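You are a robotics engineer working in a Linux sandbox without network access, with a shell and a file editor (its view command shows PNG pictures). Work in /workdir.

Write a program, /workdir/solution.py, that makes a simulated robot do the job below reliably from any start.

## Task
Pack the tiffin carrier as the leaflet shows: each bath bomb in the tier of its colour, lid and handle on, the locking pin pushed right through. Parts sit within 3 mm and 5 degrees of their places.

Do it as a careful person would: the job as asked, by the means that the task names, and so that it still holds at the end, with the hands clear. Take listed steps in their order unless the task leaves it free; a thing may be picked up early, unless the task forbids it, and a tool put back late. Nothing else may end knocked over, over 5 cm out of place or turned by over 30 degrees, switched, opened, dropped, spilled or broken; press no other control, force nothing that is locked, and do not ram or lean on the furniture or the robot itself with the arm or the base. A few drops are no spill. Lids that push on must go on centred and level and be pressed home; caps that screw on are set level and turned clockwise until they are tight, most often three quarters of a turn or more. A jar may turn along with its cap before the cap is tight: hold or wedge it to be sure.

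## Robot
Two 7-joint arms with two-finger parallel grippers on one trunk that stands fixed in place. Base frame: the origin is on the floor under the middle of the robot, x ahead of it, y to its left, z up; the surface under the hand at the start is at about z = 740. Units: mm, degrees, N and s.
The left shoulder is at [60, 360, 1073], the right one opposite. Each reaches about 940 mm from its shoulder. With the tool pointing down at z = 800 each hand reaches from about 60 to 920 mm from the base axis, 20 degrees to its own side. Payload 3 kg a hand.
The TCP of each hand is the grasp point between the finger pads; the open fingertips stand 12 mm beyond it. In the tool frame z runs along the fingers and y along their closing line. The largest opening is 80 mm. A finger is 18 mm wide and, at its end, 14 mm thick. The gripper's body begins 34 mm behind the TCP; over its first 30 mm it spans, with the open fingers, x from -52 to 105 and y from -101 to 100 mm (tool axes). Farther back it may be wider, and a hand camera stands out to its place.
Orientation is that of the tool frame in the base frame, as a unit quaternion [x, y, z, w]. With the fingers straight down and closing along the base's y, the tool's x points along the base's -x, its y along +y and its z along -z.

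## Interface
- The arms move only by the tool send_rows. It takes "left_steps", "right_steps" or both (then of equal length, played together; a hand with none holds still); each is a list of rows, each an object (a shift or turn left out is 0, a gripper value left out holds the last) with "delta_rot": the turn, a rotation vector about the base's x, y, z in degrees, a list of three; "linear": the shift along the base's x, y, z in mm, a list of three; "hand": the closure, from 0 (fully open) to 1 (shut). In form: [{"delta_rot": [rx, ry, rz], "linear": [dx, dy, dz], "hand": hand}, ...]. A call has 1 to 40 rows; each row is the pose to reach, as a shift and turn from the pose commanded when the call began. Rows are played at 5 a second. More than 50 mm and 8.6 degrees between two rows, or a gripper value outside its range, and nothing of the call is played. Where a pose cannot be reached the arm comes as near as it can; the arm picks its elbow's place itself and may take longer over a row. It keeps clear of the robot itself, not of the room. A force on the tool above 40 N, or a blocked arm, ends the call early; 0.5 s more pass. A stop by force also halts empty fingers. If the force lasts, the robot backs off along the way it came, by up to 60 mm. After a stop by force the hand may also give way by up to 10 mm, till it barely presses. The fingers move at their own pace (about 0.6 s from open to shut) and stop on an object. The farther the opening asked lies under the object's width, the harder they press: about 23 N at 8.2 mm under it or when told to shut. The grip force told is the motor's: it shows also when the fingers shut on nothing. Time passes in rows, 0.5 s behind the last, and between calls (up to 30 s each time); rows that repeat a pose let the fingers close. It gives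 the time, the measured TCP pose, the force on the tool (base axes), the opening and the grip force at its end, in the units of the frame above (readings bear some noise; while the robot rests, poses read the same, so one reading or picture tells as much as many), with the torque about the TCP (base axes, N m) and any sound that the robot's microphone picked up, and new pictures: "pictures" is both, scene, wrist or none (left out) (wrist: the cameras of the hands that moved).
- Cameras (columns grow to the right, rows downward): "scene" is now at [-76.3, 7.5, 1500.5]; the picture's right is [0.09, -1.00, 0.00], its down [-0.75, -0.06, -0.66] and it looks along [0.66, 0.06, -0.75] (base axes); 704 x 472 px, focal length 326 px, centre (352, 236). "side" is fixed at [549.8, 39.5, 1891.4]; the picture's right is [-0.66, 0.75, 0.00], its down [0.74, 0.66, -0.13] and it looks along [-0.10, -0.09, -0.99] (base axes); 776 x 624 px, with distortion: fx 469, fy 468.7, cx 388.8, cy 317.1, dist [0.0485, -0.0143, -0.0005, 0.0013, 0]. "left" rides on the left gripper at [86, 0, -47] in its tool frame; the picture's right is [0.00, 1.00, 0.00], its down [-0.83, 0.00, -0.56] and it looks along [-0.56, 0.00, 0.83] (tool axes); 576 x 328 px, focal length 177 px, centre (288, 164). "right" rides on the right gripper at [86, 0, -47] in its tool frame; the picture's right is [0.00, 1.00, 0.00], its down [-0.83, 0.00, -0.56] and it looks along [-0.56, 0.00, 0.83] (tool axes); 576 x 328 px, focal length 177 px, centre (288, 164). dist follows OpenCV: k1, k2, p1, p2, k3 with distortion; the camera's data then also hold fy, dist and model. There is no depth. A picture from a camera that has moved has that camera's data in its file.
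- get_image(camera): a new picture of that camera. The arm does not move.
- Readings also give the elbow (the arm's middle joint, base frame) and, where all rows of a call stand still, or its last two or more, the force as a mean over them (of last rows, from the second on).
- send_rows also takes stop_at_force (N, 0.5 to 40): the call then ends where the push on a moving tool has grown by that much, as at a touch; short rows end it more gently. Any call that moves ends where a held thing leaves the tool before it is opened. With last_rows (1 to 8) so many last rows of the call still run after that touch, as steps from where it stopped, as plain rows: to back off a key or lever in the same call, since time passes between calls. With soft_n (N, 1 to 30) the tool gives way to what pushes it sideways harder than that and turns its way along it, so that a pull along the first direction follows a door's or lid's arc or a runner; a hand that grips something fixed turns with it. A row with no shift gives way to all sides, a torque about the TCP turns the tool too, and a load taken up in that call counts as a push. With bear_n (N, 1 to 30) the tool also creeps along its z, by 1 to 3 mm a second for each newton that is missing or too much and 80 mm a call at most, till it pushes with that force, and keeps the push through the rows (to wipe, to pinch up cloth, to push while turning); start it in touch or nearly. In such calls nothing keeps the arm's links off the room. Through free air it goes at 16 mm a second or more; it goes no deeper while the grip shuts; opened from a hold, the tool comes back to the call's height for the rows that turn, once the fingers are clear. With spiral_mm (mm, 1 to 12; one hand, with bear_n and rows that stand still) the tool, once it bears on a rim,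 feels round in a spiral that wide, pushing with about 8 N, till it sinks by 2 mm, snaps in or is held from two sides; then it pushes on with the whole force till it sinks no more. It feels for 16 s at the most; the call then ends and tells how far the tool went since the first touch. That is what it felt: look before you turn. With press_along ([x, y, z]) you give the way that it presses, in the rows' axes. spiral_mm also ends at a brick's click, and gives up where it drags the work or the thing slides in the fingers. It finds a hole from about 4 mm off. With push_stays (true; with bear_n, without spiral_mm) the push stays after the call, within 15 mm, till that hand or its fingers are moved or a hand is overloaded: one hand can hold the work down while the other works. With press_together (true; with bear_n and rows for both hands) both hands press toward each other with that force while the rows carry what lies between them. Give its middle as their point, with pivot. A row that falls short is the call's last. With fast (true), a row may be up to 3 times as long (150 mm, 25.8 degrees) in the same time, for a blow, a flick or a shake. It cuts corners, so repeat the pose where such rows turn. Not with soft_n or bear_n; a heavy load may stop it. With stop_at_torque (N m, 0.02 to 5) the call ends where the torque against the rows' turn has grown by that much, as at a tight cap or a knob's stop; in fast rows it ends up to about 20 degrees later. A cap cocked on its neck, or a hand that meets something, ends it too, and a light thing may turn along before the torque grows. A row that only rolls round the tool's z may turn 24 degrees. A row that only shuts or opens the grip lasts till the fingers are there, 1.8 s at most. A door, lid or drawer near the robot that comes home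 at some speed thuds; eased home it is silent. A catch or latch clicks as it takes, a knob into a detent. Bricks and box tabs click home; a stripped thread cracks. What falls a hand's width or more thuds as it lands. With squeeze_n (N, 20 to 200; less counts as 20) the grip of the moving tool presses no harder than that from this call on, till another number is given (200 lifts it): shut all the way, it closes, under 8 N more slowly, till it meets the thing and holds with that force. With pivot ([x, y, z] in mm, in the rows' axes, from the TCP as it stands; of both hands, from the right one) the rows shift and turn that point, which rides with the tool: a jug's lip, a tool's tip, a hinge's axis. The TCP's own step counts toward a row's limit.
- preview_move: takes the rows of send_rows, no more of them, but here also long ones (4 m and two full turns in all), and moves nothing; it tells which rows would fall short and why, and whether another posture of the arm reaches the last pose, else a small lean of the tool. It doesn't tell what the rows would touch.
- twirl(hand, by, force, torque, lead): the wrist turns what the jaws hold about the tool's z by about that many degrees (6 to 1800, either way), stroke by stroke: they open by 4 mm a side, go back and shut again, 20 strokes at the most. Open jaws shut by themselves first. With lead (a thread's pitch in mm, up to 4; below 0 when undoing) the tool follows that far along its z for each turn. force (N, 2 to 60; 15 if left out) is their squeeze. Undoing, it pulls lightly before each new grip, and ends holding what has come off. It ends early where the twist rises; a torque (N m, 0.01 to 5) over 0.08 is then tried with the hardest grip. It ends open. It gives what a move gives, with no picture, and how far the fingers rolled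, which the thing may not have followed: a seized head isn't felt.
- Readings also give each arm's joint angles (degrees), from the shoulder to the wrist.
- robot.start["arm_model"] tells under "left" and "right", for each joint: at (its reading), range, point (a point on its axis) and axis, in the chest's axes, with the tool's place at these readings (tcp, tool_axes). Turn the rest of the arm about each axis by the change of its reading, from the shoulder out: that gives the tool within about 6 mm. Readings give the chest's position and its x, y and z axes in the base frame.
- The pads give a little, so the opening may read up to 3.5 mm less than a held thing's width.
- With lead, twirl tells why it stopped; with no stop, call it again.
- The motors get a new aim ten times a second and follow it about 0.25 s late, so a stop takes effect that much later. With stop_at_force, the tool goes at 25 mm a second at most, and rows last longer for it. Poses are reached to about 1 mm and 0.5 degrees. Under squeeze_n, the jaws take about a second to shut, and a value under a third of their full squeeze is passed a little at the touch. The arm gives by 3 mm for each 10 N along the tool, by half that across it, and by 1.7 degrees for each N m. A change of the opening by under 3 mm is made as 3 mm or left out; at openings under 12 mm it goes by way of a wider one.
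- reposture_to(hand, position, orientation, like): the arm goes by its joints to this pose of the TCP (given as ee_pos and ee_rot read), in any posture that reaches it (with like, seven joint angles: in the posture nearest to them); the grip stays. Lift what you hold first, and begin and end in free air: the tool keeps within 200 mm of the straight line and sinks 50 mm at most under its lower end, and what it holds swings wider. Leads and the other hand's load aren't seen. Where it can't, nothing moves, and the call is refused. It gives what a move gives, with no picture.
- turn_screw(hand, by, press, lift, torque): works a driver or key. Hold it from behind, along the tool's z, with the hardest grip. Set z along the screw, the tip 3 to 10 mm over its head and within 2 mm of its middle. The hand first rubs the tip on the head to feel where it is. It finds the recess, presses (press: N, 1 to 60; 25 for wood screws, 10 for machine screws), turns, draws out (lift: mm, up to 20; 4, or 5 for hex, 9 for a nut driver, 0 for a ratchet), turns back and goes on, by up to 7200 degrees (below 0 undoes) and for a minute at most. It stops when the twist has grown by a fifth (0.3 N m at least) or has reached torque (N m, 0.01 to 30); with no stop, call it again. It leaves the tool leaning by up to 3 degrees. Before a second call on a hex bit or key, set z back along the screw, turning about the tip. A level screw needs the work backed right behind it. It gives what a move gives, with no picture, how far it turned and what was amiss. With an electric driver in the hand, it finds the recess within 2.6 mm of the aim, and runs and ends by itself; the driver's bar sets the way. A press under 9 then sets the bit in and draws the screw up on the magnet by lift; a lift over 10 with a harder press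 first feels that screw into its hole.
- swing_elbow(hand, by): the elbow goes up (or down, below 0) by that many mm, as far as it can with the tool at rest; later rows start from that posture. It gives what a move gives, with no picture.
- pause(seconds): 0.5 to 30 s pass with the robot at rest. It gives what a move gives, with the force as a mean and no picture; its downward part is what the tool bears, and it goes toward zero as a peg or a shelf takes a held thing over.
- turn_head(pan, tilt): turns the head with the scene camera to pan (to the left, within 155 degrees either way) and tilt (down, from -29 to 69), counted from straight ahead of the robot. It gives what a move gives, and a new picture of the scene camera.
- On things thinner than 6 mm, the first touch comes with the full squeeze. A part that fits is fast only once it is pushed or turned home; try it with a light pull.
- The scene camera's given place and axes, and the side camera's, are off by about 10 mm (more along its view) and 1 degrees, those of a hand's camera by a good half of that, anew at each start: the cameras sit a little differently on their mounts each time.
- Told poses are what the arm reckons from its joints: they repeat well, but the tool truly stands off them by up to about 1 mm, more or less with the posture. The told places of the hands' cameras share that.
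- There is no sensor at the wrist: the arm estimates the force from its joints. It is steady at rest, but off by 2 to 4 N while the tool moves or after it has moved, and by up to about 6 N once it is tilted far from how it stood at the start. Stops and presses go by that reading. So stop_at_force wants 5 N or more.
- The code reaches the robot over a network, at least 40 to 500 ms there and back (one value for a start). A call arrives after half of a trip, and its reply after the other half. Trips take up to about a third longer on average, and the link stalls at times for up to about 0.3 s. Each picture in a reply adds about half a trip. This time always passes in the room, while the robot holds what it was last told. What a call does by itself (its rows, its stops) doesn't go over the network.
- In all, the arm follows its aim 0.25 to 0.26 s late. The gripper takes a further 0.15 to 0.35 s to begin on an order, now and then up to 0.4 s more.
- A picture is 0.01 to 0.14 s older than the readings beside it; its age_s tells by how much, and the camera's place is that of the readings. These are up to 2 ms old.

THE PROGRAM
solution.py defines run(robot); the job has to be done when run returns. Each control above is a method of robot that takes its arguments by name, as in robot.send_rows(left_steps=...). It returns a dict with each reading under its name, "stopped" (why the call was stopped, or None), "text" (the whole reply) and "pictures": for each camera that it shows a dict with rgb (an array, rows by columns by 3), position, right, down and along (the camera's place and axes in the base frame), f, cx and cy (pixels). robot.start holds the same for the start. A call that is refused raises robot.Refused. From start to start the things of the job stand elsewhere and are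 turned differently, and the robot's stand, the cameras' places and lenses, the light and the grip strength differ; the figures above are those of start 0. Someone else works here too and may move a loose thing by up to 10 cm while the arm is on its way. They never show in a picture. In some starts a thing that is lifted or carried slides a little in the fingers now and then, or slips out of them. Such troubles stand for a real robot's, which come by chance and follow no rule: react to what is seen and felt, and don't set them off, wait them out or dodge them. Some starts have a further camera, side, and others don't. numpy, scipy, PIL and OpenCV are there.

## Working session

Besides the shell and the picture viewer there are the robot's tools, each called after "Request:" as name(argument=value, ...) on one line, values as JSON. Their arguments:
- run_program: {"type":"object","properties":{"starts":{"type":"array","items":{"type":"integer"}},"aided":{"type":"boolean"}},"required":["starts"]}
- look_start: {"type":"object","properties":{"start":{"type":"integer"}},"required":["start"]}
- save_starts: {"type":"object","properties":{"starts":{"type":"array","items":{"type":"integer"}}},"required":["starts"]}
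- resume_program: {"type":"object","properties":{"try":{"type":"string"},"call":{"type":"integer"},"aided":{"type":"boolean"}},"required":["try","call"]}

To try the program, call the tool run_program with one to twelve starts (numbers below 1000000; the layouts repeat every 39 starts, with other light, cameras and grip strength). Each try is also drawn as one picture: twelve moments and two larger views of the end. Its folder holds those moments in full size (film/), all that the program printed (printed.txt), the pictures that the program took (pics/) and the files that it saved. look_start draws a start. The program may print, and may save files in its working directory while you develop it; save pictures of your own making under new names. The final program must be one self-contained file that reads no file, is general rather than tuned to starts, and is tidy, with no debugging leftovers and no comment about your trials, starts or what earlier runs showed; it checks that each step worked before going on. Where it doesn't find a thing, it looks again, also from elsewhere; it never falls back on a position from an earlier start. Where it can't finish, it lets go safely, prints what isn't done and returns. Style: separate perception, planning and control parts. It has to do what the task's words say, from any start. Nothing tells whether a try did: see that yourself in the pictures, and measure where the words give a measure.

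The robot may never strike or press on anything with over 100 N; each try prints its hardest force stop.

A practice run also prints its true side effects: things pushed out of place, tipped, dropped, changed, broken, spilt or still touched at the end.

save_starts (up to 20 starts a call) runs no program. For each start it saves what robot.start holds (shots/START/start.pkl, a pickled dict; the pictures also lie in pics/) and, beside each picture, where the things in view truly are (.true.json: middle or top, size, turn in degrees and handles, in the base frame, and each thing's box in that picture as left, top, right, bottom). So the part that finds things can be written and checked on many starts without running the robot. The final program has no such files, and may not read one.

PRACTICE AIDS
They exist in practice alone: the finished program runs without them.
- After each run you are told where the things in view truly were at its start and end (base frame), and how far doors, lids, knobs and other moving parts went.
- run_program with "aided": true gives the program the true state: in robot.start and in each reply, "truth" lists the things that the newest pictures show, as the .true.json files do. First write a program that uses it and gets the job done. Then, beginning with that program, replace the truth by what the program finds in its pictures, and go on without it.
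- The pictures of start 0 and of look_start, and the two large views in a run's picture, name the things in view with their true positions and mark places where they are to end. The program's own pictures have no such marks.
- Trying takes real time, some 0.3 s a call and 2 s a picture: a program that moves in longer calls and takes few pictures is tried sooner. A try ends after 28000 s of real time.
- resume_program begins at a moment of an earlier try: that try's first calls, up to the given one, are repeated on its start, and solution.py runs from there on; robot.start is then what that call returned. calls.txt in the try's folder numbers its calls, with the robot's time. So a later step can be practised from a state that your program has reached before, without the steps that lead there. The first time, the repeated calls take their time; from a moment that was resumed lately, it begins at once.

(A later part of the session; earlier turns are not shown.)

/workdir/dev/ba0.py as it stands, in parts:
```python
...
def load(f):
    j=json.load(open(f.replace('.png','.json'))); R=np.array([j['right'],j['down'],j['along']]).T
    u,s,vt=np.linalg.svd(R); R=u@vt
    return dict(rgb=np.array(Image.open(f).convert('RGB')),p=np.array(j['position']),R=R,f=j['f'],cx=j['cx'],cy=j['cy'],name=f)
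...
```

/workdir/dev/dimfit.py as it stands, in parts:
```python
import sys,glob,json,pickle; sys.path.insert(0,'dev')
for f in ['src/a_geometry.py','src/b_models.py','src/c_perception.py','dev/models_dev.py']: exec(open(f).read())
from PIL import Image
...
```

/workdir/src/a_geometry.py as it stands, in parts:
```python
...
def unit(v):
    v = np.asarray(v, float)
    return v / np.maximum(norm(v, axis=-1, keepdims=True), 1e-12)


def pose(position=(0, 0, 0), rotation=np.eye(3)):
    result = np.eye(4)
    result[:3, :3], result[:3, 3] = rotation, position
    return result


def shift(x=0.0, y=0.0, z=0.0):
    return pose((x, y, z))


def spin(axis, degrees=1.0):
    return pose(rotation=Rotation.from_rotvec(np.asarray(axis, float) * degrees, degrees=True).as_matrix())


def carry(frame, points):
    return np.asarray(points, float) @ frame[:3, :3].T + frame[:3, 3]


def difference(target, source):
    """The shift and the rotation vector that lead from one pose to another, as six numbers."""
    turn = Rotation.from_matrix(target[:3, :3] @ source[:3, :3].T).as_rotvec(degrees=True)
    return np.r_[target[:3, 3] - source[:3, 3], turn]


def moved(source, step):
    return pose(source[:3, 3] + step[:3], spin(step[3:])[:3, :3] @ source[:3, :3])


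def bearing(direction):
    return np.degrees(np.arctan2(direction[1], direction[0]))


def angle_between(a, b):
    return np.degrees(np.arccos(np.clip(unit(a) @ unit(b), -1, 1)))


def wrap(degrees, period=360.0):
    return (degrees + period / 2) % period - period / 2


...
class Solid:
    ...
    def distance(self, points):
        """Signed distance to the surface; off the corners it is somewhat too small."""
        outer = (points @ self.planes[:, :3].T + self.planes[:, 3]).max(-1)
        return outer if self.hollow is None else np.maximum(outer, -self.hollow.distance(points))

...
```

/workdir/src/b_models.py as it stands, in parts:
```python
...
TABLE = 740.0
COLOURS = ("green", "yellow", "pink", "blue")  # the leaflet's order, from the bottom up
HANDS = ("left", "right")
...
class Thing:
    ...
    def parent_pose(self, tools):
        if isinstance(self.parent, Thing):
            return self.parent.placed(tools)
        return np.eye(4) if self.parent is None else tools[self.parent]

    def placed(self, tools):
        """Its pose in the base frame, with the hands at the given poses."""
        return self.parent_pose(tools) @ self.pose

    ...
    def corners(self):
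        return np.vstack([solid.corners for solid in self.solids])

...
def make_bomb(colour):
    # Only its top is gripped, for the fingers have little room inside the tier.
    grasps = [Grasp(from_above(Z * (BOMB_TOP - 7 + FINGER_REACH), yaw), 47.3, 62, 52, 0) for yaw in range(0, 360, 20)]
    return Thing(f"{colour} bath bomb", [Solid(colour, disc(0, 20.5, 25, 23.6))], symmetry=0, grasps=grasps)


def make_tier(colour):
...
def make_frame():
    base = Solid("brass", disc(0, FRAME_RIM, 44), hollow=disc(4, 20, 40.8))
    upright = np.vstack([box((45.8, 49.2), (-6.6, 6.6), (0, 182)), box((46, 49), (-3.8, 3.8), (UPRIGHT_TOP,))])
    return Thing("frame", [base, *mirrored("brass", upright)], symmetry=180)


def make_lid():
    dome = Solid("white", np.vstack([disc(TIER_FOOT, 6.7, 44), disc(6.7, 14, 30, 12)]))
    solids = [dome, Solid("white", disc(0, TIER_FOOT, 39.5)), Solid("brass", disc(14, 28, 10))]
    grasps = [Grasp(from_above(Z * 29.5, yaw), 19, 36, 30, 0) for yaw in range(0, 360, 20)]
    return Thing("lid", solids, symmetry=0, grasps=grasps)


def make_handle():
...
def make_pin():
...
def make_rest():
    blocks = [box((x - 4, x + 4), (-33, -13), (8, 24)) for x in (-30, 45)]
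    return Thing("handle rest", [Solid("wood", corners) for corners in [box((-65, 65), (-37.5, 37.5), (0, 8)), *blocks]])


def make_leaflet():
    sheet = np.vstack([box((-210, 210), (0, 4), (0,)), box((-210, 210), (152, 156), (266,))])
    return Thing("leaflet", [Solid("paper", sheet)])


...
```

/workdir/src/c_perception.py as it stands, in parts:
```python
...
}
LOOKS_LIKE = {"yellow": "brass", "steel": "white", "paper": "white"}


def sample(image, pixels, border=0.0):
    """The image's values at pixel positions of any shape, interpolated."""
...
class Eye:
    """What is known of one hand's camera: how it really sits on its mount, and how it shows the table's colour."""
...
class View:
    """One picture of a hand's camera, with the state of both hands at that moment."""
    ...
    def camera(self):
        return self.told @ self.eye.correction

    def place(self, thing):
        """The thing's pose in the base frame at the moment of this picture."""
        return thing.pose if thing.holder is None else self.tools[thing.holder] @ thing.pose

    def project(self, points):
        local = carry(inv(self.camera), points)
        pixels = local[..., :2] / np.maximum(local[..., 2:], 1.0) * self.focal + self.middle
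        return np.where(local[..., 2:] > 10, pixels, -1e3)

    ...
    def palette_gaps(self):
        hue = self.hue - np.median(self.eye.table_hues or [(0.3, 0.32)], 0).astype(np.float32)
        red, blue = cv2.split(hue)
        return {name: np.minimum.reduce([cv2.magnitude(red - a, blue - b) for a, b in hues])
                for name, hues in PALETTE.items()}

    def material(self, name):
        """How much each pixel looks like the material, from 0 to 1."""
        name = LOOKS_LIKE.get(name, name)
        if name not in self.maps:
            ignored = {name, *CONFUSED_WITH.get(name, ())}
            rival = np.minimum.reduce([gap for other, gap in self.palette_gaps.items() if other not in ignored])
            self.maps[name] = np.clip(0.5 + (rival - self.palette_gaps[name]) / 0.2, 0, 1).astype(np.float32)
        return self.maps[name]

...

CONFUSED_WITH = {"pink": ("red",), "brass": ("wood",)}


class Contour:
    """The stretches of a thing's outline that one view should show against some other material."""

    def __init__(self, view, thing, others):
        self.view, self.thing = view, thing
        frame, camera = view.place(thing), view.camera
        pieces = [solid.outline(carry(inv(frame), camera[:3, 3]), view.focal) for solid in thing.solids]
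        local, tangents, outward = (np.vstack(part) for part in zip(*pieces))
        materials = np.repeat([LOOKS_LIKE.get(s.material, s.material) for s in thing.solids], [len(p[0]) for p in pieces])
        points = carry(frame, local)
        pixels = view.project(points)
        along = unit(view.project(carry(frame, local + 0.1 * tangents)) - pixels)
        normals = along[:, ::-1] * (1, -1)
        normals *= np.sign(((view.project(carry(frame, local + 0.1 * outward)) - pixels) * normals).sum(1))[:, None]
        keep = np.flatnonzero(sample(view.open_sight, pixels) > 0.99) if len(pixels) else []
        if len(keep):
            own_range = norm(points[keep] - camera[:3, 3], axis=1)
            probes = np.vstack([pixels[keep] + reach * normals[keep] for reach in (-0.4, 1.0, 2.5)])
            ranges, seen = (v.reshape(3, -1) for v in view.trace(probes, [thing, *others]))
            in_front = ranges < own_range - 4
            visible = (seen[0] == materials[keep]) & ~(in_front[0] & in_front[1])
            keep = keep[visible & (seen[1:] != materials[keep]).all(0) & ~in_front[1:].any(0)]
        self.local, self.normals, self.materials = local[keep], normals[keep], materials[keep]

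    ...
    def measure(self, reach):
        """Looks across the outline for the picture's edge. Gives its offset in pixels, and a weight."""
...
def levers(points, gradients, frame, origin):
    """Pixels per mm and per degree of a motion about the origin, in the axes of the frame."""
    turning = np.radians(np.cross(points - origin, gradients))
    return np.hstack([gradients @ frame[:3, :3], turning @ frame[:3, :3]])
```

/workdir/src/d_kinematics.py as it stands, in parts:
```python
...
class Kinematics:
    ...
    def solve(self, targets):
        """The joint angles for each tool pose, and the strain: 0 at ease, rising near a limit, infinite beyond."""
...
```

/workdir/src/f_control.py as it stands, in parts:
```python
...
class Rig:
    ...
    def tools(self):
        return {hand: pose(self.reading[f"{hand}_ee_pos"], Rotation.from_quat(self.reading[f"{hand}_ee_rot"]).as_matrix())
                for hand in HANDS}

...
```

```bash
cd /workdir; python3 - <<'EOF'
s=open('src/c_perception.py').read()
s=s.replace('''LOOKS_LIKE = {"yellow": "brass", "steel": "white", "paper": "white"}
''','''LOOKS_LIKE = {"yellow": "brass", "steel": "white", "paper": "white"}
CONFUSED_WITH = {"pink": ("red",), "brass": ("wood",)}
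''').replace('''

CONFUSED_WITH = {"pink": ("red",), "brass": ("wood",)}


class Contour''','''

class Contour''')
s=s.replace('''    def place(self, thing):
        """The thing's pose in the base frame at the moment of this picture."""
        return thing.pose if thing.holder is None else self.tools[thing.holder] @ thing.pose

    def project(self, points):
        local = carry(inv(self.camera), points)
        pixels''','''    def place(self, thing):
        return thing.placed(self.tools)

    def project(self, points):
        return self.pixels(carry(inv(self.camera), points))

    def pixels(self, local):
        pixels''')
s=s.replace('''[thing, *others]))''','''things))''').replace("def __init__(self, view, thing, others):","def __init__(self, view, thing, things):")
open('src/c_perception.py','w').write(s)
EOF
cat > src/c_scene.py <<'EOF'
# How far a fit may move a thing, in mm and degrees along and about its parent's axes.
STANDING = np.array([4, 4, 0.4, 0.05, 0.05, 4])
LOOSE = np.array([3, 3, 3, 3, 3, 3])


class Scene:
    """All things of the job, and the means to find them and to measure their poses in pictures."""

    def __init__(self):
        self.frame, self.lid, self.handle, self.pin = make_frame(), make_lid(), make_handle(), make_pin()
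        self.rest, self.leaflet = make_rest(), make_leaflet()
        self.tiers, self.bombs = [make_tier(c) for c in COLOURS], [make_bomb(c) for c in COLOURS]
        self.parts = [*self.tiers, *self.bombs, self.lid, self.frame, self.handle, self.pin]
        self.things = [*self.parts, self.rest, self.leaflet]

    def known(self):
        return [thing for thing in self.things if thing.known]

    def slack(self, thing):
        return STANDING if thing.parent is None and len(thing.stances) == 1 else LOOSE

    def fit(self, views, things, reaches=(4, 2.5, 1.5), calibrate=False):
        """Moves the things till their outlines lie on the pictures' edges; with calibrate the cameras' mounts, too.

        Every picture but the last is allowed a small error of its arm's pose."""
        eyes = list({view.eye for view in views}) if calibrate else []
        slots = {item: 6 * k + np.arange(6) for k, item in enumerate([*things, *eyes, *views])}
        spreads = [self.slack(thing) for thing in things] + [np.repeat((6.0, 0.7), 3)] * len(eyes)
        spreads += [np.repeat((0.35, 0.05), 3) * (1e-3 if view is views[-1] and not calibrate else 1) for view in views]
        stiffness, total = np.concatenate(spreads) ** -2.0, np.zeros(6 * len(slots))
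        for reach in reaches:
            terms = []
            for view, thing in itertools.product(views, things):
                contour = Contour(view, thing, self.known())
                if len(contour) >= 5:
                    terms.append(self.linearised(contour, reach, slots))
            step = np.zeros_like(total)
            for tolerance in (reach, reach / 2, reach / 3, reach / 4):
                matrix, pull = np.diag(stiffness), -stiffness * total
                for columns, slopes, offsets, weights in terms:
                    weights = weights / (1 + ((offsets - slopes @ step[columns]) / tolerance) ** 2) / 0.6 ** 2
                    matrix[np.ix_(columns, columns)] += slopes.T @ (slopes * weights[:, None])
                    pull[columns] += slopes.T @ (weights * offsets)
                step = np.linalg.solve(matrix, pull)
            for thing in things:
                thing.pose = moved(thing.pose, step[slots[thing]])
            for eye in eyes:
                eye.correction = moved(eye.correction, step[slots[eye]])
            total += step
            for view in views:
                total[slots[view]] = 0

    @staticmethod
    def linearised(contour, reach, slots):
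        """A contour's offsets from the picture's edges, and how they change with the unknowns that bear on them."""
        view, thing = contour.view, contour.thing
        points, gradients = contour.gradients()
        blocks = {thing: levers(points, gradients, thing.parent_pose(view.tools), view.place(thing)[:3, 3])}
        if view.eye in slots:
            blocks[view.eye] = -levers(points, gradients, view.told, view.camera[:3, 3])
        if thing.holder != view.hand:
            blocks[view] = -levers(points, gradients, np.eye(4), view.camera[:3, 3])
        return np.concatenate([slots[item] for item in blocks]), np.hstack(list(blocks.values())), *contour.measure(reach)

    def support(self, views, thing, tolerance=1.3):
        """The share of the thing's visible outline that lies on edges of the pictures, and that outline's length."""
        hits = length = 0
        for view in views:
            contour = Contour(view, thing, self.known())
            if len(contour):
                offsets, weights = contour.measure(max(2, tolerance))
                hits, length = hits + ((np.abs(offsets) < tolerance) & (weights > 0.25)).sum(), length + len(contour)
        return hits / (length + 5), length

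    def find(self, views, thing, around=None, radius=150):
        """Seeks a thing on the table, everywhere or near a point. Leaves it at the best match; gives the support."""
        thing.parent, matches = None, []
        for seeds in sightings(views, thing, around, radius):
            poses = climb(views, thing, seeds, 0.4 * thing.solids[0].radius)
            matches.append((resemblance(views, thing, poses)[0], poses[0]))
        matches.sort(key=lambda match: -match[0])
        best = (0.0, 0.0, None)
        for score, thing.pose in matches[:3]:
            if score > 0.6 * matches[0][0]:
                self.fit(views, [thing], (6, 4, 2.5))
                share = self.support(views, thing, 2)[0]
                best = max(best, (share * score, share, thing.pose), key=lambda match: match[0])
        thing.pose = best[2]
        return best[1]


@lru_cache(None)
def probes(thing):
    """For each material of a thing, points just inside and well outside its edges, with weights of either sign."""
    groups, rng = {}, np.random.default_rng(0)
    for solid in thing.solids:
        start, end, first, second = solid.edges
        pick = rng.choice(len(start), 200, p=norm(end - start, axis=1) / norm(end - start, axis=1).sum())
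        middle, outward = (start + end)[pick] / 2, unit(first + second)[pick]
        depth = np.clip(0.25 * solid.radius, 5, 25)
        inner = middle - outward * np.clip(solid.planes[:, 3].min() * 0 + 0.4 * thickness(solid), 0, depth)
        outer = middle + outward * depth
        free = np.min([part.distance(outer) for part in thing.solids if part.material == solid.material], 0) > depth / 2
        count = int(np.clip(solid.radius * 1.2, 8, 70))
        groups.setdefault(solid.material, []).append(np.stack([inner[free][:count], outer[free][:count]], 1))
    pairs = {material: np.vstack(group) for material, group in groups.items()}
    shares = unit([len(pair) ** 0.25 for pair in pairs.values()]) ** 2
    return [(material, pair.reshape(-1, 3), np.tile((1, -1), len(pair)) * share / len(pair))
            for (material, pair), share in zip(pairs.items(), shares)]


def thickness(solid):
    return np.ptp(solid.corners @ solid.planes[:, :3].T, axis=0).min()


def resemblance(views, thing, poses):
    """For each pose, how much more the thing's inside than its surroundings look like its materials."""
    total = np.zeros(len(poses))
    for view in views:
        frames = (inv(view.camera) @ thing.parent_pose(view.tools) @ poses).astype(np.float32)
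        for material, points, weights in probes(thing):
            local = points.astype(np.float32) @ frames[:, :3, :3].transpose(0, 2, 1) + frames[:, None, :3, 3]
            total += sample(view.material(material), view.pixels(local)) @ weights
    return total


def sightings(views, thing, around, radius):
    """Yields bunches of poses for each spot of the table over which the pictures show the thing's main material."""
    mark, cell = thing.solids[0], 5.0
    grid = np.mgrid[150:1150:cell, -650:750:cell].transpose(1, 2, 0)
    for stance in thing.stances:
        centre = carry(stance, mark.centre)
        points = np.dstack([grid, np.full(grid.shape[:2], TABLE + centre[2])])
        pixels = [view.project(points) for view in views]
        votes = sum(sample(view.material(mark.material), at) for view, at in zip(views, pixels))
        votes /= sum(sample(view.open_sight, at) for view, at in zip(views, pixels)) + 0.5
        size = 0.5 * mark.radius / cell
        votes = cv2.GaussianBlur(votes, (0, 0), size) - cv2.GaussianBlur(votes, (0, 0), 2 * size)
        if around is not None:
            votes[norm(grid - around[:2], axis=-1) > radius] = 0
        peaks = (votes == cv2.dilate(votes, np.ones((7, 7)))) & (votes > max(0.3 * votes.max(), 0.01))
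        for spot in grid[peaks][np.argsort(-votes[peaks])[:4]]:
            yield np.array([shift(*spot, TABLE) @ spin(Z, yaw) @ shift(*-centre[:2]) @ stance
                            for yaw in range(0, thing.symmetry or 1, 6)])


def climb(views, thing, seeds, spread):
    """A random search that shifts and turns poses on the table toward more resemblance. Gives the best ones first."""
    rng, poses = np.random.default_rng(0), seeds
    for count, scale in ((8 * len(seeds) + 60, 1), (200, 0.6), (150, 0.35), (100, 0.15)):
        trials = poses[rng.integers(len(poses), size=count)]
        turns = Rotation.from_rotvec(np.outer(rng.normal(0, 6 * scale, count), Z), degrees=True).as_matrix()
        trials[:, :3, :3] = turns @ trials[:, :3, :3]
        trials[:, :2, 3] += rng.normal(0, scale * spread, (count, 2))
        trials = np.vstack([poses, trials])
        poses = trials[np.argsort(-resemblance(views, thing, trials))[:12]]
    return poses

EOF
python3 - <<'EOF'
s=open('/workdir/src/c_perception.py').read()
s=s.replace('''            self.maps[name] = np.clip(0.5 + (rival - self.palette_gaps[name]) / 0.2, 0, 1).astype(np.float32)''','''            self.maps[name] = np.clip(0.5 + (rival - self.palette_gaps[name]) / 0.2, 0, 1) * self.open_sight''')
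open('/workdir/src/c_perception.py','w').write(s)
EOF
cat > dev/common.py <<'EOF'
import sys,glob,json,pickle,time,os,re
os.environ.setdefault('OMP_NUM_THREADS','1'); os.environ.setdefault('OPENBLAS_NUM_THREADS','1')
for f in sorted(glob.glob('/workdir/src/[a-f]_*.py')): exec(compile(open(f).read(),f,'exec'))
from PIL import Image, ImageDraw
cv2.setNumThreads(1)
np.set_printoptions(suppress=True,linewidth=200,precision=2)
MOUNT0=pose((85.8,0,-47.7),np.array([[0,1,0],[-0.8263,0,-0.5632],[-0.5632,0,0.8263]]).T)
def LV(f,eyes,opening=80):
    j=json.load(open(f.replace('.png','.json'))); j['rgb']=np.array(Image.open(f).convert('RGB')); h='left' if 'left' in f else 'right'
    v=View(j,eyes[h],h,{},{h:opening}); v.tools[h]=v.told@inv(MOUNT0); v.name=f; return v
def truth(s):
    T={}
    for f in glob.glob(f'/workdir/shots/{s%39}/pics/*.true.json'):
        for t in json.load(open(f))['things']: T[t['name'].replace('tiffin ','')]=t
    return T
def summary(thing,placed):
    c=carry(placed,(thing.corners.min(0)+thing.corners.max(0))/2); return c,bearing(placed[:,0]),angle_between(placed[:3,2],Z)
def overlay(v,scene,things,sc=3,pad=12,gain=1.4,full=False):
    cs=[Contour(v,t,scene.known()) for t in things if t.known]; cs=[c for c in cs if len(c)]
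    im=cv2.resize(np.clip(v.rgb*gain,0,255).astype(np.uint8),None,fx=sc,fy=sc,interpolation=cv2.INTER_CUBIC); A=[]
    for c in cs:
        px=v.project(carry(v.place(c.thing),c.local)); o,w=c.measure(2); A.append(px)
        for p,oo,ww in zip(px,o,w): cv2.circle(im,tuple(((p+.5)*sc-.5).round().astype(int)),1,(0,255,255) if ww>.25 and abs(oo)<1.3 else (255,0,0),-1)
    if A and not full:
        A=np.vstack(A); a=np.maximum((A.min(0)-pad)*sc,0).astype(int); b=((A.max(0)+pad)*sc).astype(int); im=im[a[1]:b[1],a[0]:b[0]]
    return Image.fromarray(im).rotate(180)
def sheet(ims,cols,out='/workdir/dev/m0.png'):
    rows=[ims[i:i+cols] for i in range(0,len(ims),cols)]
    W=Image.new('RGB',(max(sum(i.width+4 for i in r) for r in rows),sum(max(i.height for i in r)+4 for r in rows))); y=0
    for r in rows:
        x=0
        for i in r: W.paste(i,(x,y)); x+=i.width+4
        y+=max(i.height for i in r)+4
    W.save(out)
EOF
cat > dev/t_find.py <<'EOF'
exec(open('/workdir/dev/common.py').read())
for s in map(int,sys.argv[1:]):
    eyes={h:Eye() for h in HANDS}; fs=sorted(f for f in glob.glob(f'runs/009_start{s}/pics/*.png') if re.search('left|right',f) and '/000_' not in f)
    V=[LV(f,eyes) for f in fs]; V=[v for v in V if v.told[2,3]<1200]; sc=Scene(); T=truth(s); t0=time.time(); sh={}
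    first=sc.tiers+sc.bombs+[sc.lid]
    for t in first: sh[t]=sc.find(V,t)
    t1=time.time(); sc.fit(V,[t for t in first if t.known],(6,4,2.5,2),True); t2=time.time()
    for t in sc.things[9:]: sh[t]=sc.find(V,t)
    t3=time.time(); sc.fit(V,[t for t in sc.parts if t.known],(2,1.5),True)
    print('==',s,np.round([t1-t0,t2-t1,t3-t2,time.time()-t3]),*[difference(e.correction,np.eye(4)) for e in eyes.values()])
    o=[]
    for t in sc.things:
        if not t.known: o.append(f'{t} NONE'); continue
        c,yaw,tilt=summary(t,t.pose); tr=T.get(t.name)
        if tr is None: continue
        e=c-tr['centre']; ey=wrap(yaw-tr['yaw'],180) if t.symmetry else 0
        bad=norm(e)>(2.2 if t in sc.parts else 25) or abs(ey)>2
        o.append(f"{t.name[:1]+t.name.split()[-1][:3]} {sh[t]:.2f}/{sc.support(V,t)[0]:.2f}"+(f' **{e.round(1)} {ey:.0f} t{tilt:.0f}/{tr["tilt"]}' if bad else ''))
    print('   ',' | '.join(o),flush=True)
    pickle.dump(({t.name:t.pose for t in sc.things},{h:e.correction for h,e in eyes.items()}),open(f'dev/found{s}.pkl','wb'))
EOF
python3 dev/t_find.py 0 & python3 dev/t_find.py 4; wait
```

```text
== 0 [5. 1. 6. 1.] [-4.25 -1.54 -2.01 -0.31 -0.38  0.72] [ 2.74  1.34 -1.41 -0.34 -0.35  0.32]
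    gtie 0.45/0.67 **[-0.4 -1.5 -2.7] 67 t0/0 | ytie 0.56/0.59 **[ 0.2 -1.3 -2.4] -47 t0/0 | ptie 0.50/0.64 **[ 0.1 -1.4 -2.4] 22 t0/0 | btie 0.43/0.63 **[ 1.  -1.6 -2.7] 22 t0/0 | gbom 0.66/0.90 **[ 1.   0.4 -3.1] 0 t0/0 | ybom 0.65/0.91 **[ 0.8 -0.2 -3.7] 0 t0/0 | pbom 0.63/0.93 **[ 0.2  0.5 -3.7] 0 t0/0 | bbom 0.72/0.97 **[ 0.7 -0.  -2.9] 0 t0/0 | llid 0.83/0.96 **[ 0.8  0.9 -2.4] 0 t0/0 | ffra 0.89/0.87 **[ 0.4 -0.5 -3.5] 0 t0/0 | hhan 0.91/0.88 **[ 0.5  0.1 -3.6] 0 t0/0 | lpin 0.89/0.87 **[-0.3  1.2 -3. ] 0 t1/0 | hres 0.73/0.69 | llea 0.70/0.70
== 4 [5. 1. 5. 1.] [ 2.18  4.05  3.7  -0.63 -0.04 -0.13] [-2.9  -5.4  13.29 -0.32 -0.88  0.09]
    gtie 0.33/0.64 **[ 0.8 -1.4 -1. ] 61 t0/0 | ytie 0.42/0.69 | ptie 0.34/0.54 **[ 0.7 -1.3 -0.4] 22 t0/0 | btie 0.37/0.59 **[ 1.6 -1.3 -1.5] 0 t0/0 | gbom 0.38/0.95 | ybom 0.36/0.85 **[ 1.5  0.  -1.7] 0 t0/0 | pbom 0.31/0.90 **[ 1.2 -0.5 -1.8] 0 t0/0 | bbom 0.41/0.93 | llid 0.39/0.89 | ffra 0.87/0.85 | hhan 0.81/0.78 | lpin 0.80/0.78 | hres 0.76/0.71 | llea 0.76/0.75
```

```bash
cd /workdir; python3 - <<'EOF'
s=open('src/c_scene.py').read()
a=s.index('def climb('); 
s=s[:a]+'''def climb(views, thing, start):
    """A random search that shifts and turns a pose on the table toward more resemblance."""
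    rng, poses, mark = np.random.default_rng(0), start[None], thing.solids[0]
    for scale in (1, 0.7, 0.5, 0.3, 0.15):
        count = 240 if thing.symmetry else 50
        trials = poses[rng.integers(len(poses), size=count)]
        yaws = np.where(rng.random(count) < scale, rng.uniform(0, 360, count), rng.normal(0, 10 * scale, count))
        centres = trials[:, :3] @ (*mark.centre, 1)
        centres[:, :2] += rng.normal(0, scale * (4 + 0.15 * mark.radius), (count, 2))
        trials[:, :3, :3] = Rotation.from_rotvec(np.outer(yaws, Z), degrees=True).as_matrix() @ trials[:, :3, :3]
        trials[:, :3, 3] = centres - trials[:, :3, :3] @ mark.centre
        trials = np.vstack([poses, trials])
        scores = resemblance(views, thing, trials)
        poses = trials[np.argsort(-scores)[:8]]
    return scores.max(), poses[0]

'''
s=s.replace('''            yield np.array([shift(*spot, TABLE) @ spin(Z, yaw) @ shift(*-centre[:2]) @ stance
                            for yaw in range(0, thing.symmetry or 1, 6)])''','''            yield shift(*(spot - centre[:2]), TABLE) @ stance''')
s=s.replace('"""Yields bunches of poses for each spot','"""Yields a pose for each spot')
s=s.replace('''        thing.parent, matches = None, []
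        for seeds in sightings(views, thing, around, radius):
            poses = climb(views, thing, seeds, 0.4 * thing.solids[0].radius)
            matches.append((resemblance(views, thing, poses)[0], poses[0]))
        matches.sort(key=lambda match: -match[0])
''','''        thing.parent = None
        matches = sorted((climb(views, thing, start) for start in sightings(views, thing, around, radius)),
                         key=lambda match: -match[0])
''')
s=s.replace('''        for reach in reaches:
            terms = []''','''        for thing in things:
            if self.slack(thing) is STANDING:
                thing.pose = shift(*thing.pose[:2, 3], TABLE) @ spin(Z, bearing(thing.pose[:, 0]))
        for reach in reaches:
            terms = []''')
s=s.replace("np.clip(solid.planes[:, 3].min() * 0 + 0.4 * thickness(solid), 0, depth)","min(0.4 * thickness(solid), depth)")
s=s.replace("STANDING = np.array([4, 4, 0.4, 0.05, 0.05, 4])","STANDING = np.array([4, 4, 0.05, 0.02, 0.02, 4])")
open('src/c_scene.py','w').write(s)
s=open('dev/t_find.py').read()
s=s.replace("for t in sc.things[9:]: sh[t]=sc.find(V,t)","for t in sc.things: sh[t]=sc.find(V,t)")
open('dev/t_find.py','w').write(s)
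EOF
python3 dev/t_find.py 0 3 6 11 16 18 > /tmp/a & python3 dev/t_find.py 4 19 24 27 34 37; wait; cat /tmp/a
```

```text
== 4 [ 5.  1. 11.  1.] [ 2.25  4.82  3.06 -0.58 -0.05 -0.12] [-2.97 -5.08 12.58 -0.32 -0.87  0.11]
    gtie 0.83/0.80 | ytie 0.80/0.70 | ptie 0.64/0.60 | btie 0.59/0.55 **[ 1.8 -1.3 -0. ] 23 t0/0 | gbom 0.94/0.95 | ybom 0.90/0.88 | pbom 0.91/0.88 | bbom 0.92/0.93 | llid 0.89/0.91 | ffra 0.87/0.83 | hhan 0.81/0.78 | lpin 0.79/0.78 | hres 0.74/0.68 | llea 0.75/0.72
== 19 [ 6.  2. 11.  1.] [-0.89  0.99 -5.01 -0.47 -0.31 -0.3 ] [ 0.98 -0.51  8.96 -0.48  0.08 -0.5 ]
    gtie 0.88/0.84 | ytie 0.87/0.80 | ptie 0.72/0.71 | btie 0.64/0.61 **[ 0.4 -1.4 -0. ] -21 t0/0 | gbom 0.93/0.89 | ybom 0.96/0.96 | pbom 0.92/0.92 | bbom 0.94/0.97 | llid 0.97/0.98 | ffra 0.92/0.91 | hhan 0.86/0.81 | lpin 0.90/0.89 | hres 0.81/0.79 | llea 0.68/0.67
== 24 [ 6.  1. 14.  1.] [-5.48 -2.39  1.8  -0.13  0.    0.06] [-4.41 -4.6  -7.65  0.62 -0.11  0.09]
    gtie 0.92/0.90 | ytie 0.91/0.78 | ptie 0.82/0.80 | btie 0.76/0.75 | gbom 0.94/0.94 | ybom 0.97/0.91 | pbom 0.91/0.91 | bbom 0.98/0.98 | llid 0.96/0.93 | ffra 0.91/0.89 | hhan 0.96/0.88 | lpin 0.87/0.87 | hres 0.80/0.73 | llea 0.71/0.69
== 27 [ 5.  1. 11.  1.] [ 1.71 -0.38  4.95 -0.5  -0.5   0.15] [ 5.85  5.45 -6.1  -0.33  0.01 -0.02]
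    gtie 0.90/0.87 | ytie 0.76/0.66 | ptie 0.74/0.71 | btie 0.72/0.69 | gbom 0.93/0.94 | ybom 0.93/0.88 | pbom 0.92/0.91 | bbom 0.95/0.95 | llid 0.95/0.95 | ffra 0.81/0.78 | hhan 0.86/0.81 | lpin 0.90/0.90 | hres 0.71/0.65 | llea 0.73/0.72
== 34 [ 5.  1. 10.  1.] [-1.27 -3.62 -5.61 -0.06  0.28  0.27] [ 1.45 -0.3   2.6  -0.34 -0.02 -0.26]
    gtie 0.90/0.88 | ytie 0.87/0.78 | ptie 0.80/0.76 | btie 0.76/0.74 | gbom 0.94/0.96 | ybom 0.93/0.92 | pbom 0.87/0.88 | bbom 0.98/0.97 | llid 0.97/0.96 | ffra 0.89/0.85 | hhan 0.89/0.85 | lpin 0.93/0.89 | hres 0.83/0.77 | llea 0.71/0.66
== 37 [ 4.  1. 12.  1.] [ 3.59 -1.17 -0.68 -0.21  0.34 -0.11] [ 6.83 -9.18 -8.65  0.1   0.4   0.1 ]
    gtie 0.90/0.92 | ytie 0.85/0.72 | ptie 0.73/0.74 | btie 0.74/0.73 **[-0.4 -1.6 -0. ] 20 t0/0 | gbom 0.98/0.96 | ybom 0.96/0.92 | pbom 0.94/0.91 | bbom 0.98/0.97 | llid 0.98/0.97 | ffra 0.93/0.89 | hhan 0.90/0.85 | lpin 0.94/0.94 | hres 0.84/0.75 | llea 0.70/0.69
== 0 [ 5.  1. 10.  1.] [-4.25  0.1  -3.99 -0.28 -0.38  0.72] [ 2.66  2.7  -3.53 -0.33 -0.34  0.33]
    gtie 0.85/0.83 | ytie 0.81/0.69 | ptie 0.67/0.65 **[ 0.1 -1.3  0. ] 22 t0/0 | btie 0.65/0.65 **[ 1.  -1.7 -0. ] 22 t0/0 | gbom 0.93/0.91 | ybom 0.94/0.90 | pbom 0.96/0.94 | bbom 0.97/0.97 | llid 0.97/0.95 | ffra 0.89/0.86 | hhan 0.91/0.88 | lpin 0.88/0.87 | hres 0.76/0.70 | llea 0.69/0.67
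== 3 [6. 1. 9. 1.] [ -8.23   2.31 -12.27  -0.3   -0.07   0.32] [-1.41 -0.33 -0.98 -0.02  0.3  -0.38]
    gtie 0.82/0.83 | ytie 0.89/0.80 | ptie 0.74/0.73 | btie 0.63/0.62 **[-0.5 -1.6 -0. ] 24 t0/0 | gbom 0.94/0.97 | ybom 0.96/0.95 | pbom 0.95/0.93 | bbom 0.95/0.96 | llid 0.97/0.97 | ffra 0.96/0.94 | hhan 0.86/0.84 | lpin 0.82/0.79 | hres 0.87/0.85
== 6 [ 5.  1. 14.  1.] [-2.03  0.61  8.95  0.81  0.38  0.07] [-4.55  3.54 15.75 -0.44  0.16 -0.24]
    gtie 0.85/0.86 | ytie 0.86/0.71 | ptie 0.73/0.68 **[-0.8 -0.9 -0. ] -24 t0/0 | btie 0.66/0.65 **[-0.6 -2.2 -0. ] -21 t0/0 | gbom 0.94/0.92 | ybom 0.96/0.91 | pbom 0.97/0.94 | bbom 0.98/0.97 | llid 0.97/0.97 | ffra 0.91/0.86 | hhan 0.89/0.76 **[ 1.2  0.9 -2.3] -0 t98/97 | lpin 0.93/0.91 | hres 0.77/0.69
== 11 [ 4.  1. 10.  1.] [ 1.15 -7.49  1.55  0.2  -0.24  0.32] [ 7.02 -2.21  7.45 -0.14 -0.58 -0.39]
    gtie 0.89/0.89 | ytie 0.82/0.71 | ptie 0.79/0.77 | btie 0.71/0.69 | gbom 0.97/0.97 | ybom 0.95/0.91 | pbom 0.90/0.91 | bbom 0.97/0.96 | llid 0.99/0.98 | ffra 0.91/0.87 | hhan 0.84/0.79 | lpin 0.93/0.92 | hres 0.79/0.73 | llea 0.73/0.72
== 16 [ 6.  1. 12.  1.] [-3.5  -0.76  1.69 -0.28  0.6   0.04] [ -5.55  -0.64 -11.22  -0.31  -0.14  -0.24]
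    gtie 0.90/0.88 | ytie 0.85/0.67 | ptie 0.75/0.75 | btie 0.78/0.75 | gbom 0.97/0.95 | ybom 0.94/0.90 | pbom 0.93/0.95 | bbom 0.95/0.96 | llid 0.98/0.97 | ffra 0.88/0.86 | hhan 0.92/0.79 | lpin 0.90/0.89 | hres 0.78/0.71 | llea 0.70/0.66
== 18 [5. 1. 9. 1.] [ 1.92 -0.59 -4.28 -0.51 -0.65  0.45] [ 3.63 -1.62 11.52 -0.79 -0.16  0.52]
    gtie 0.92/0.89 | ytie 0.93/0.75 | ptie 0.79/0.76 | btie 0.83/0.82 | gbom 0.91/0.93 | ybom 0.96/0.96 | pbom 0.97/0.95 | bbom 0.97/0.97 | llid 0.98/0.98 | ffra 0.86/0.84 | hhan 0.92/0.88 | lpin 0.92/0.92 | hres 0.85/0.77
```

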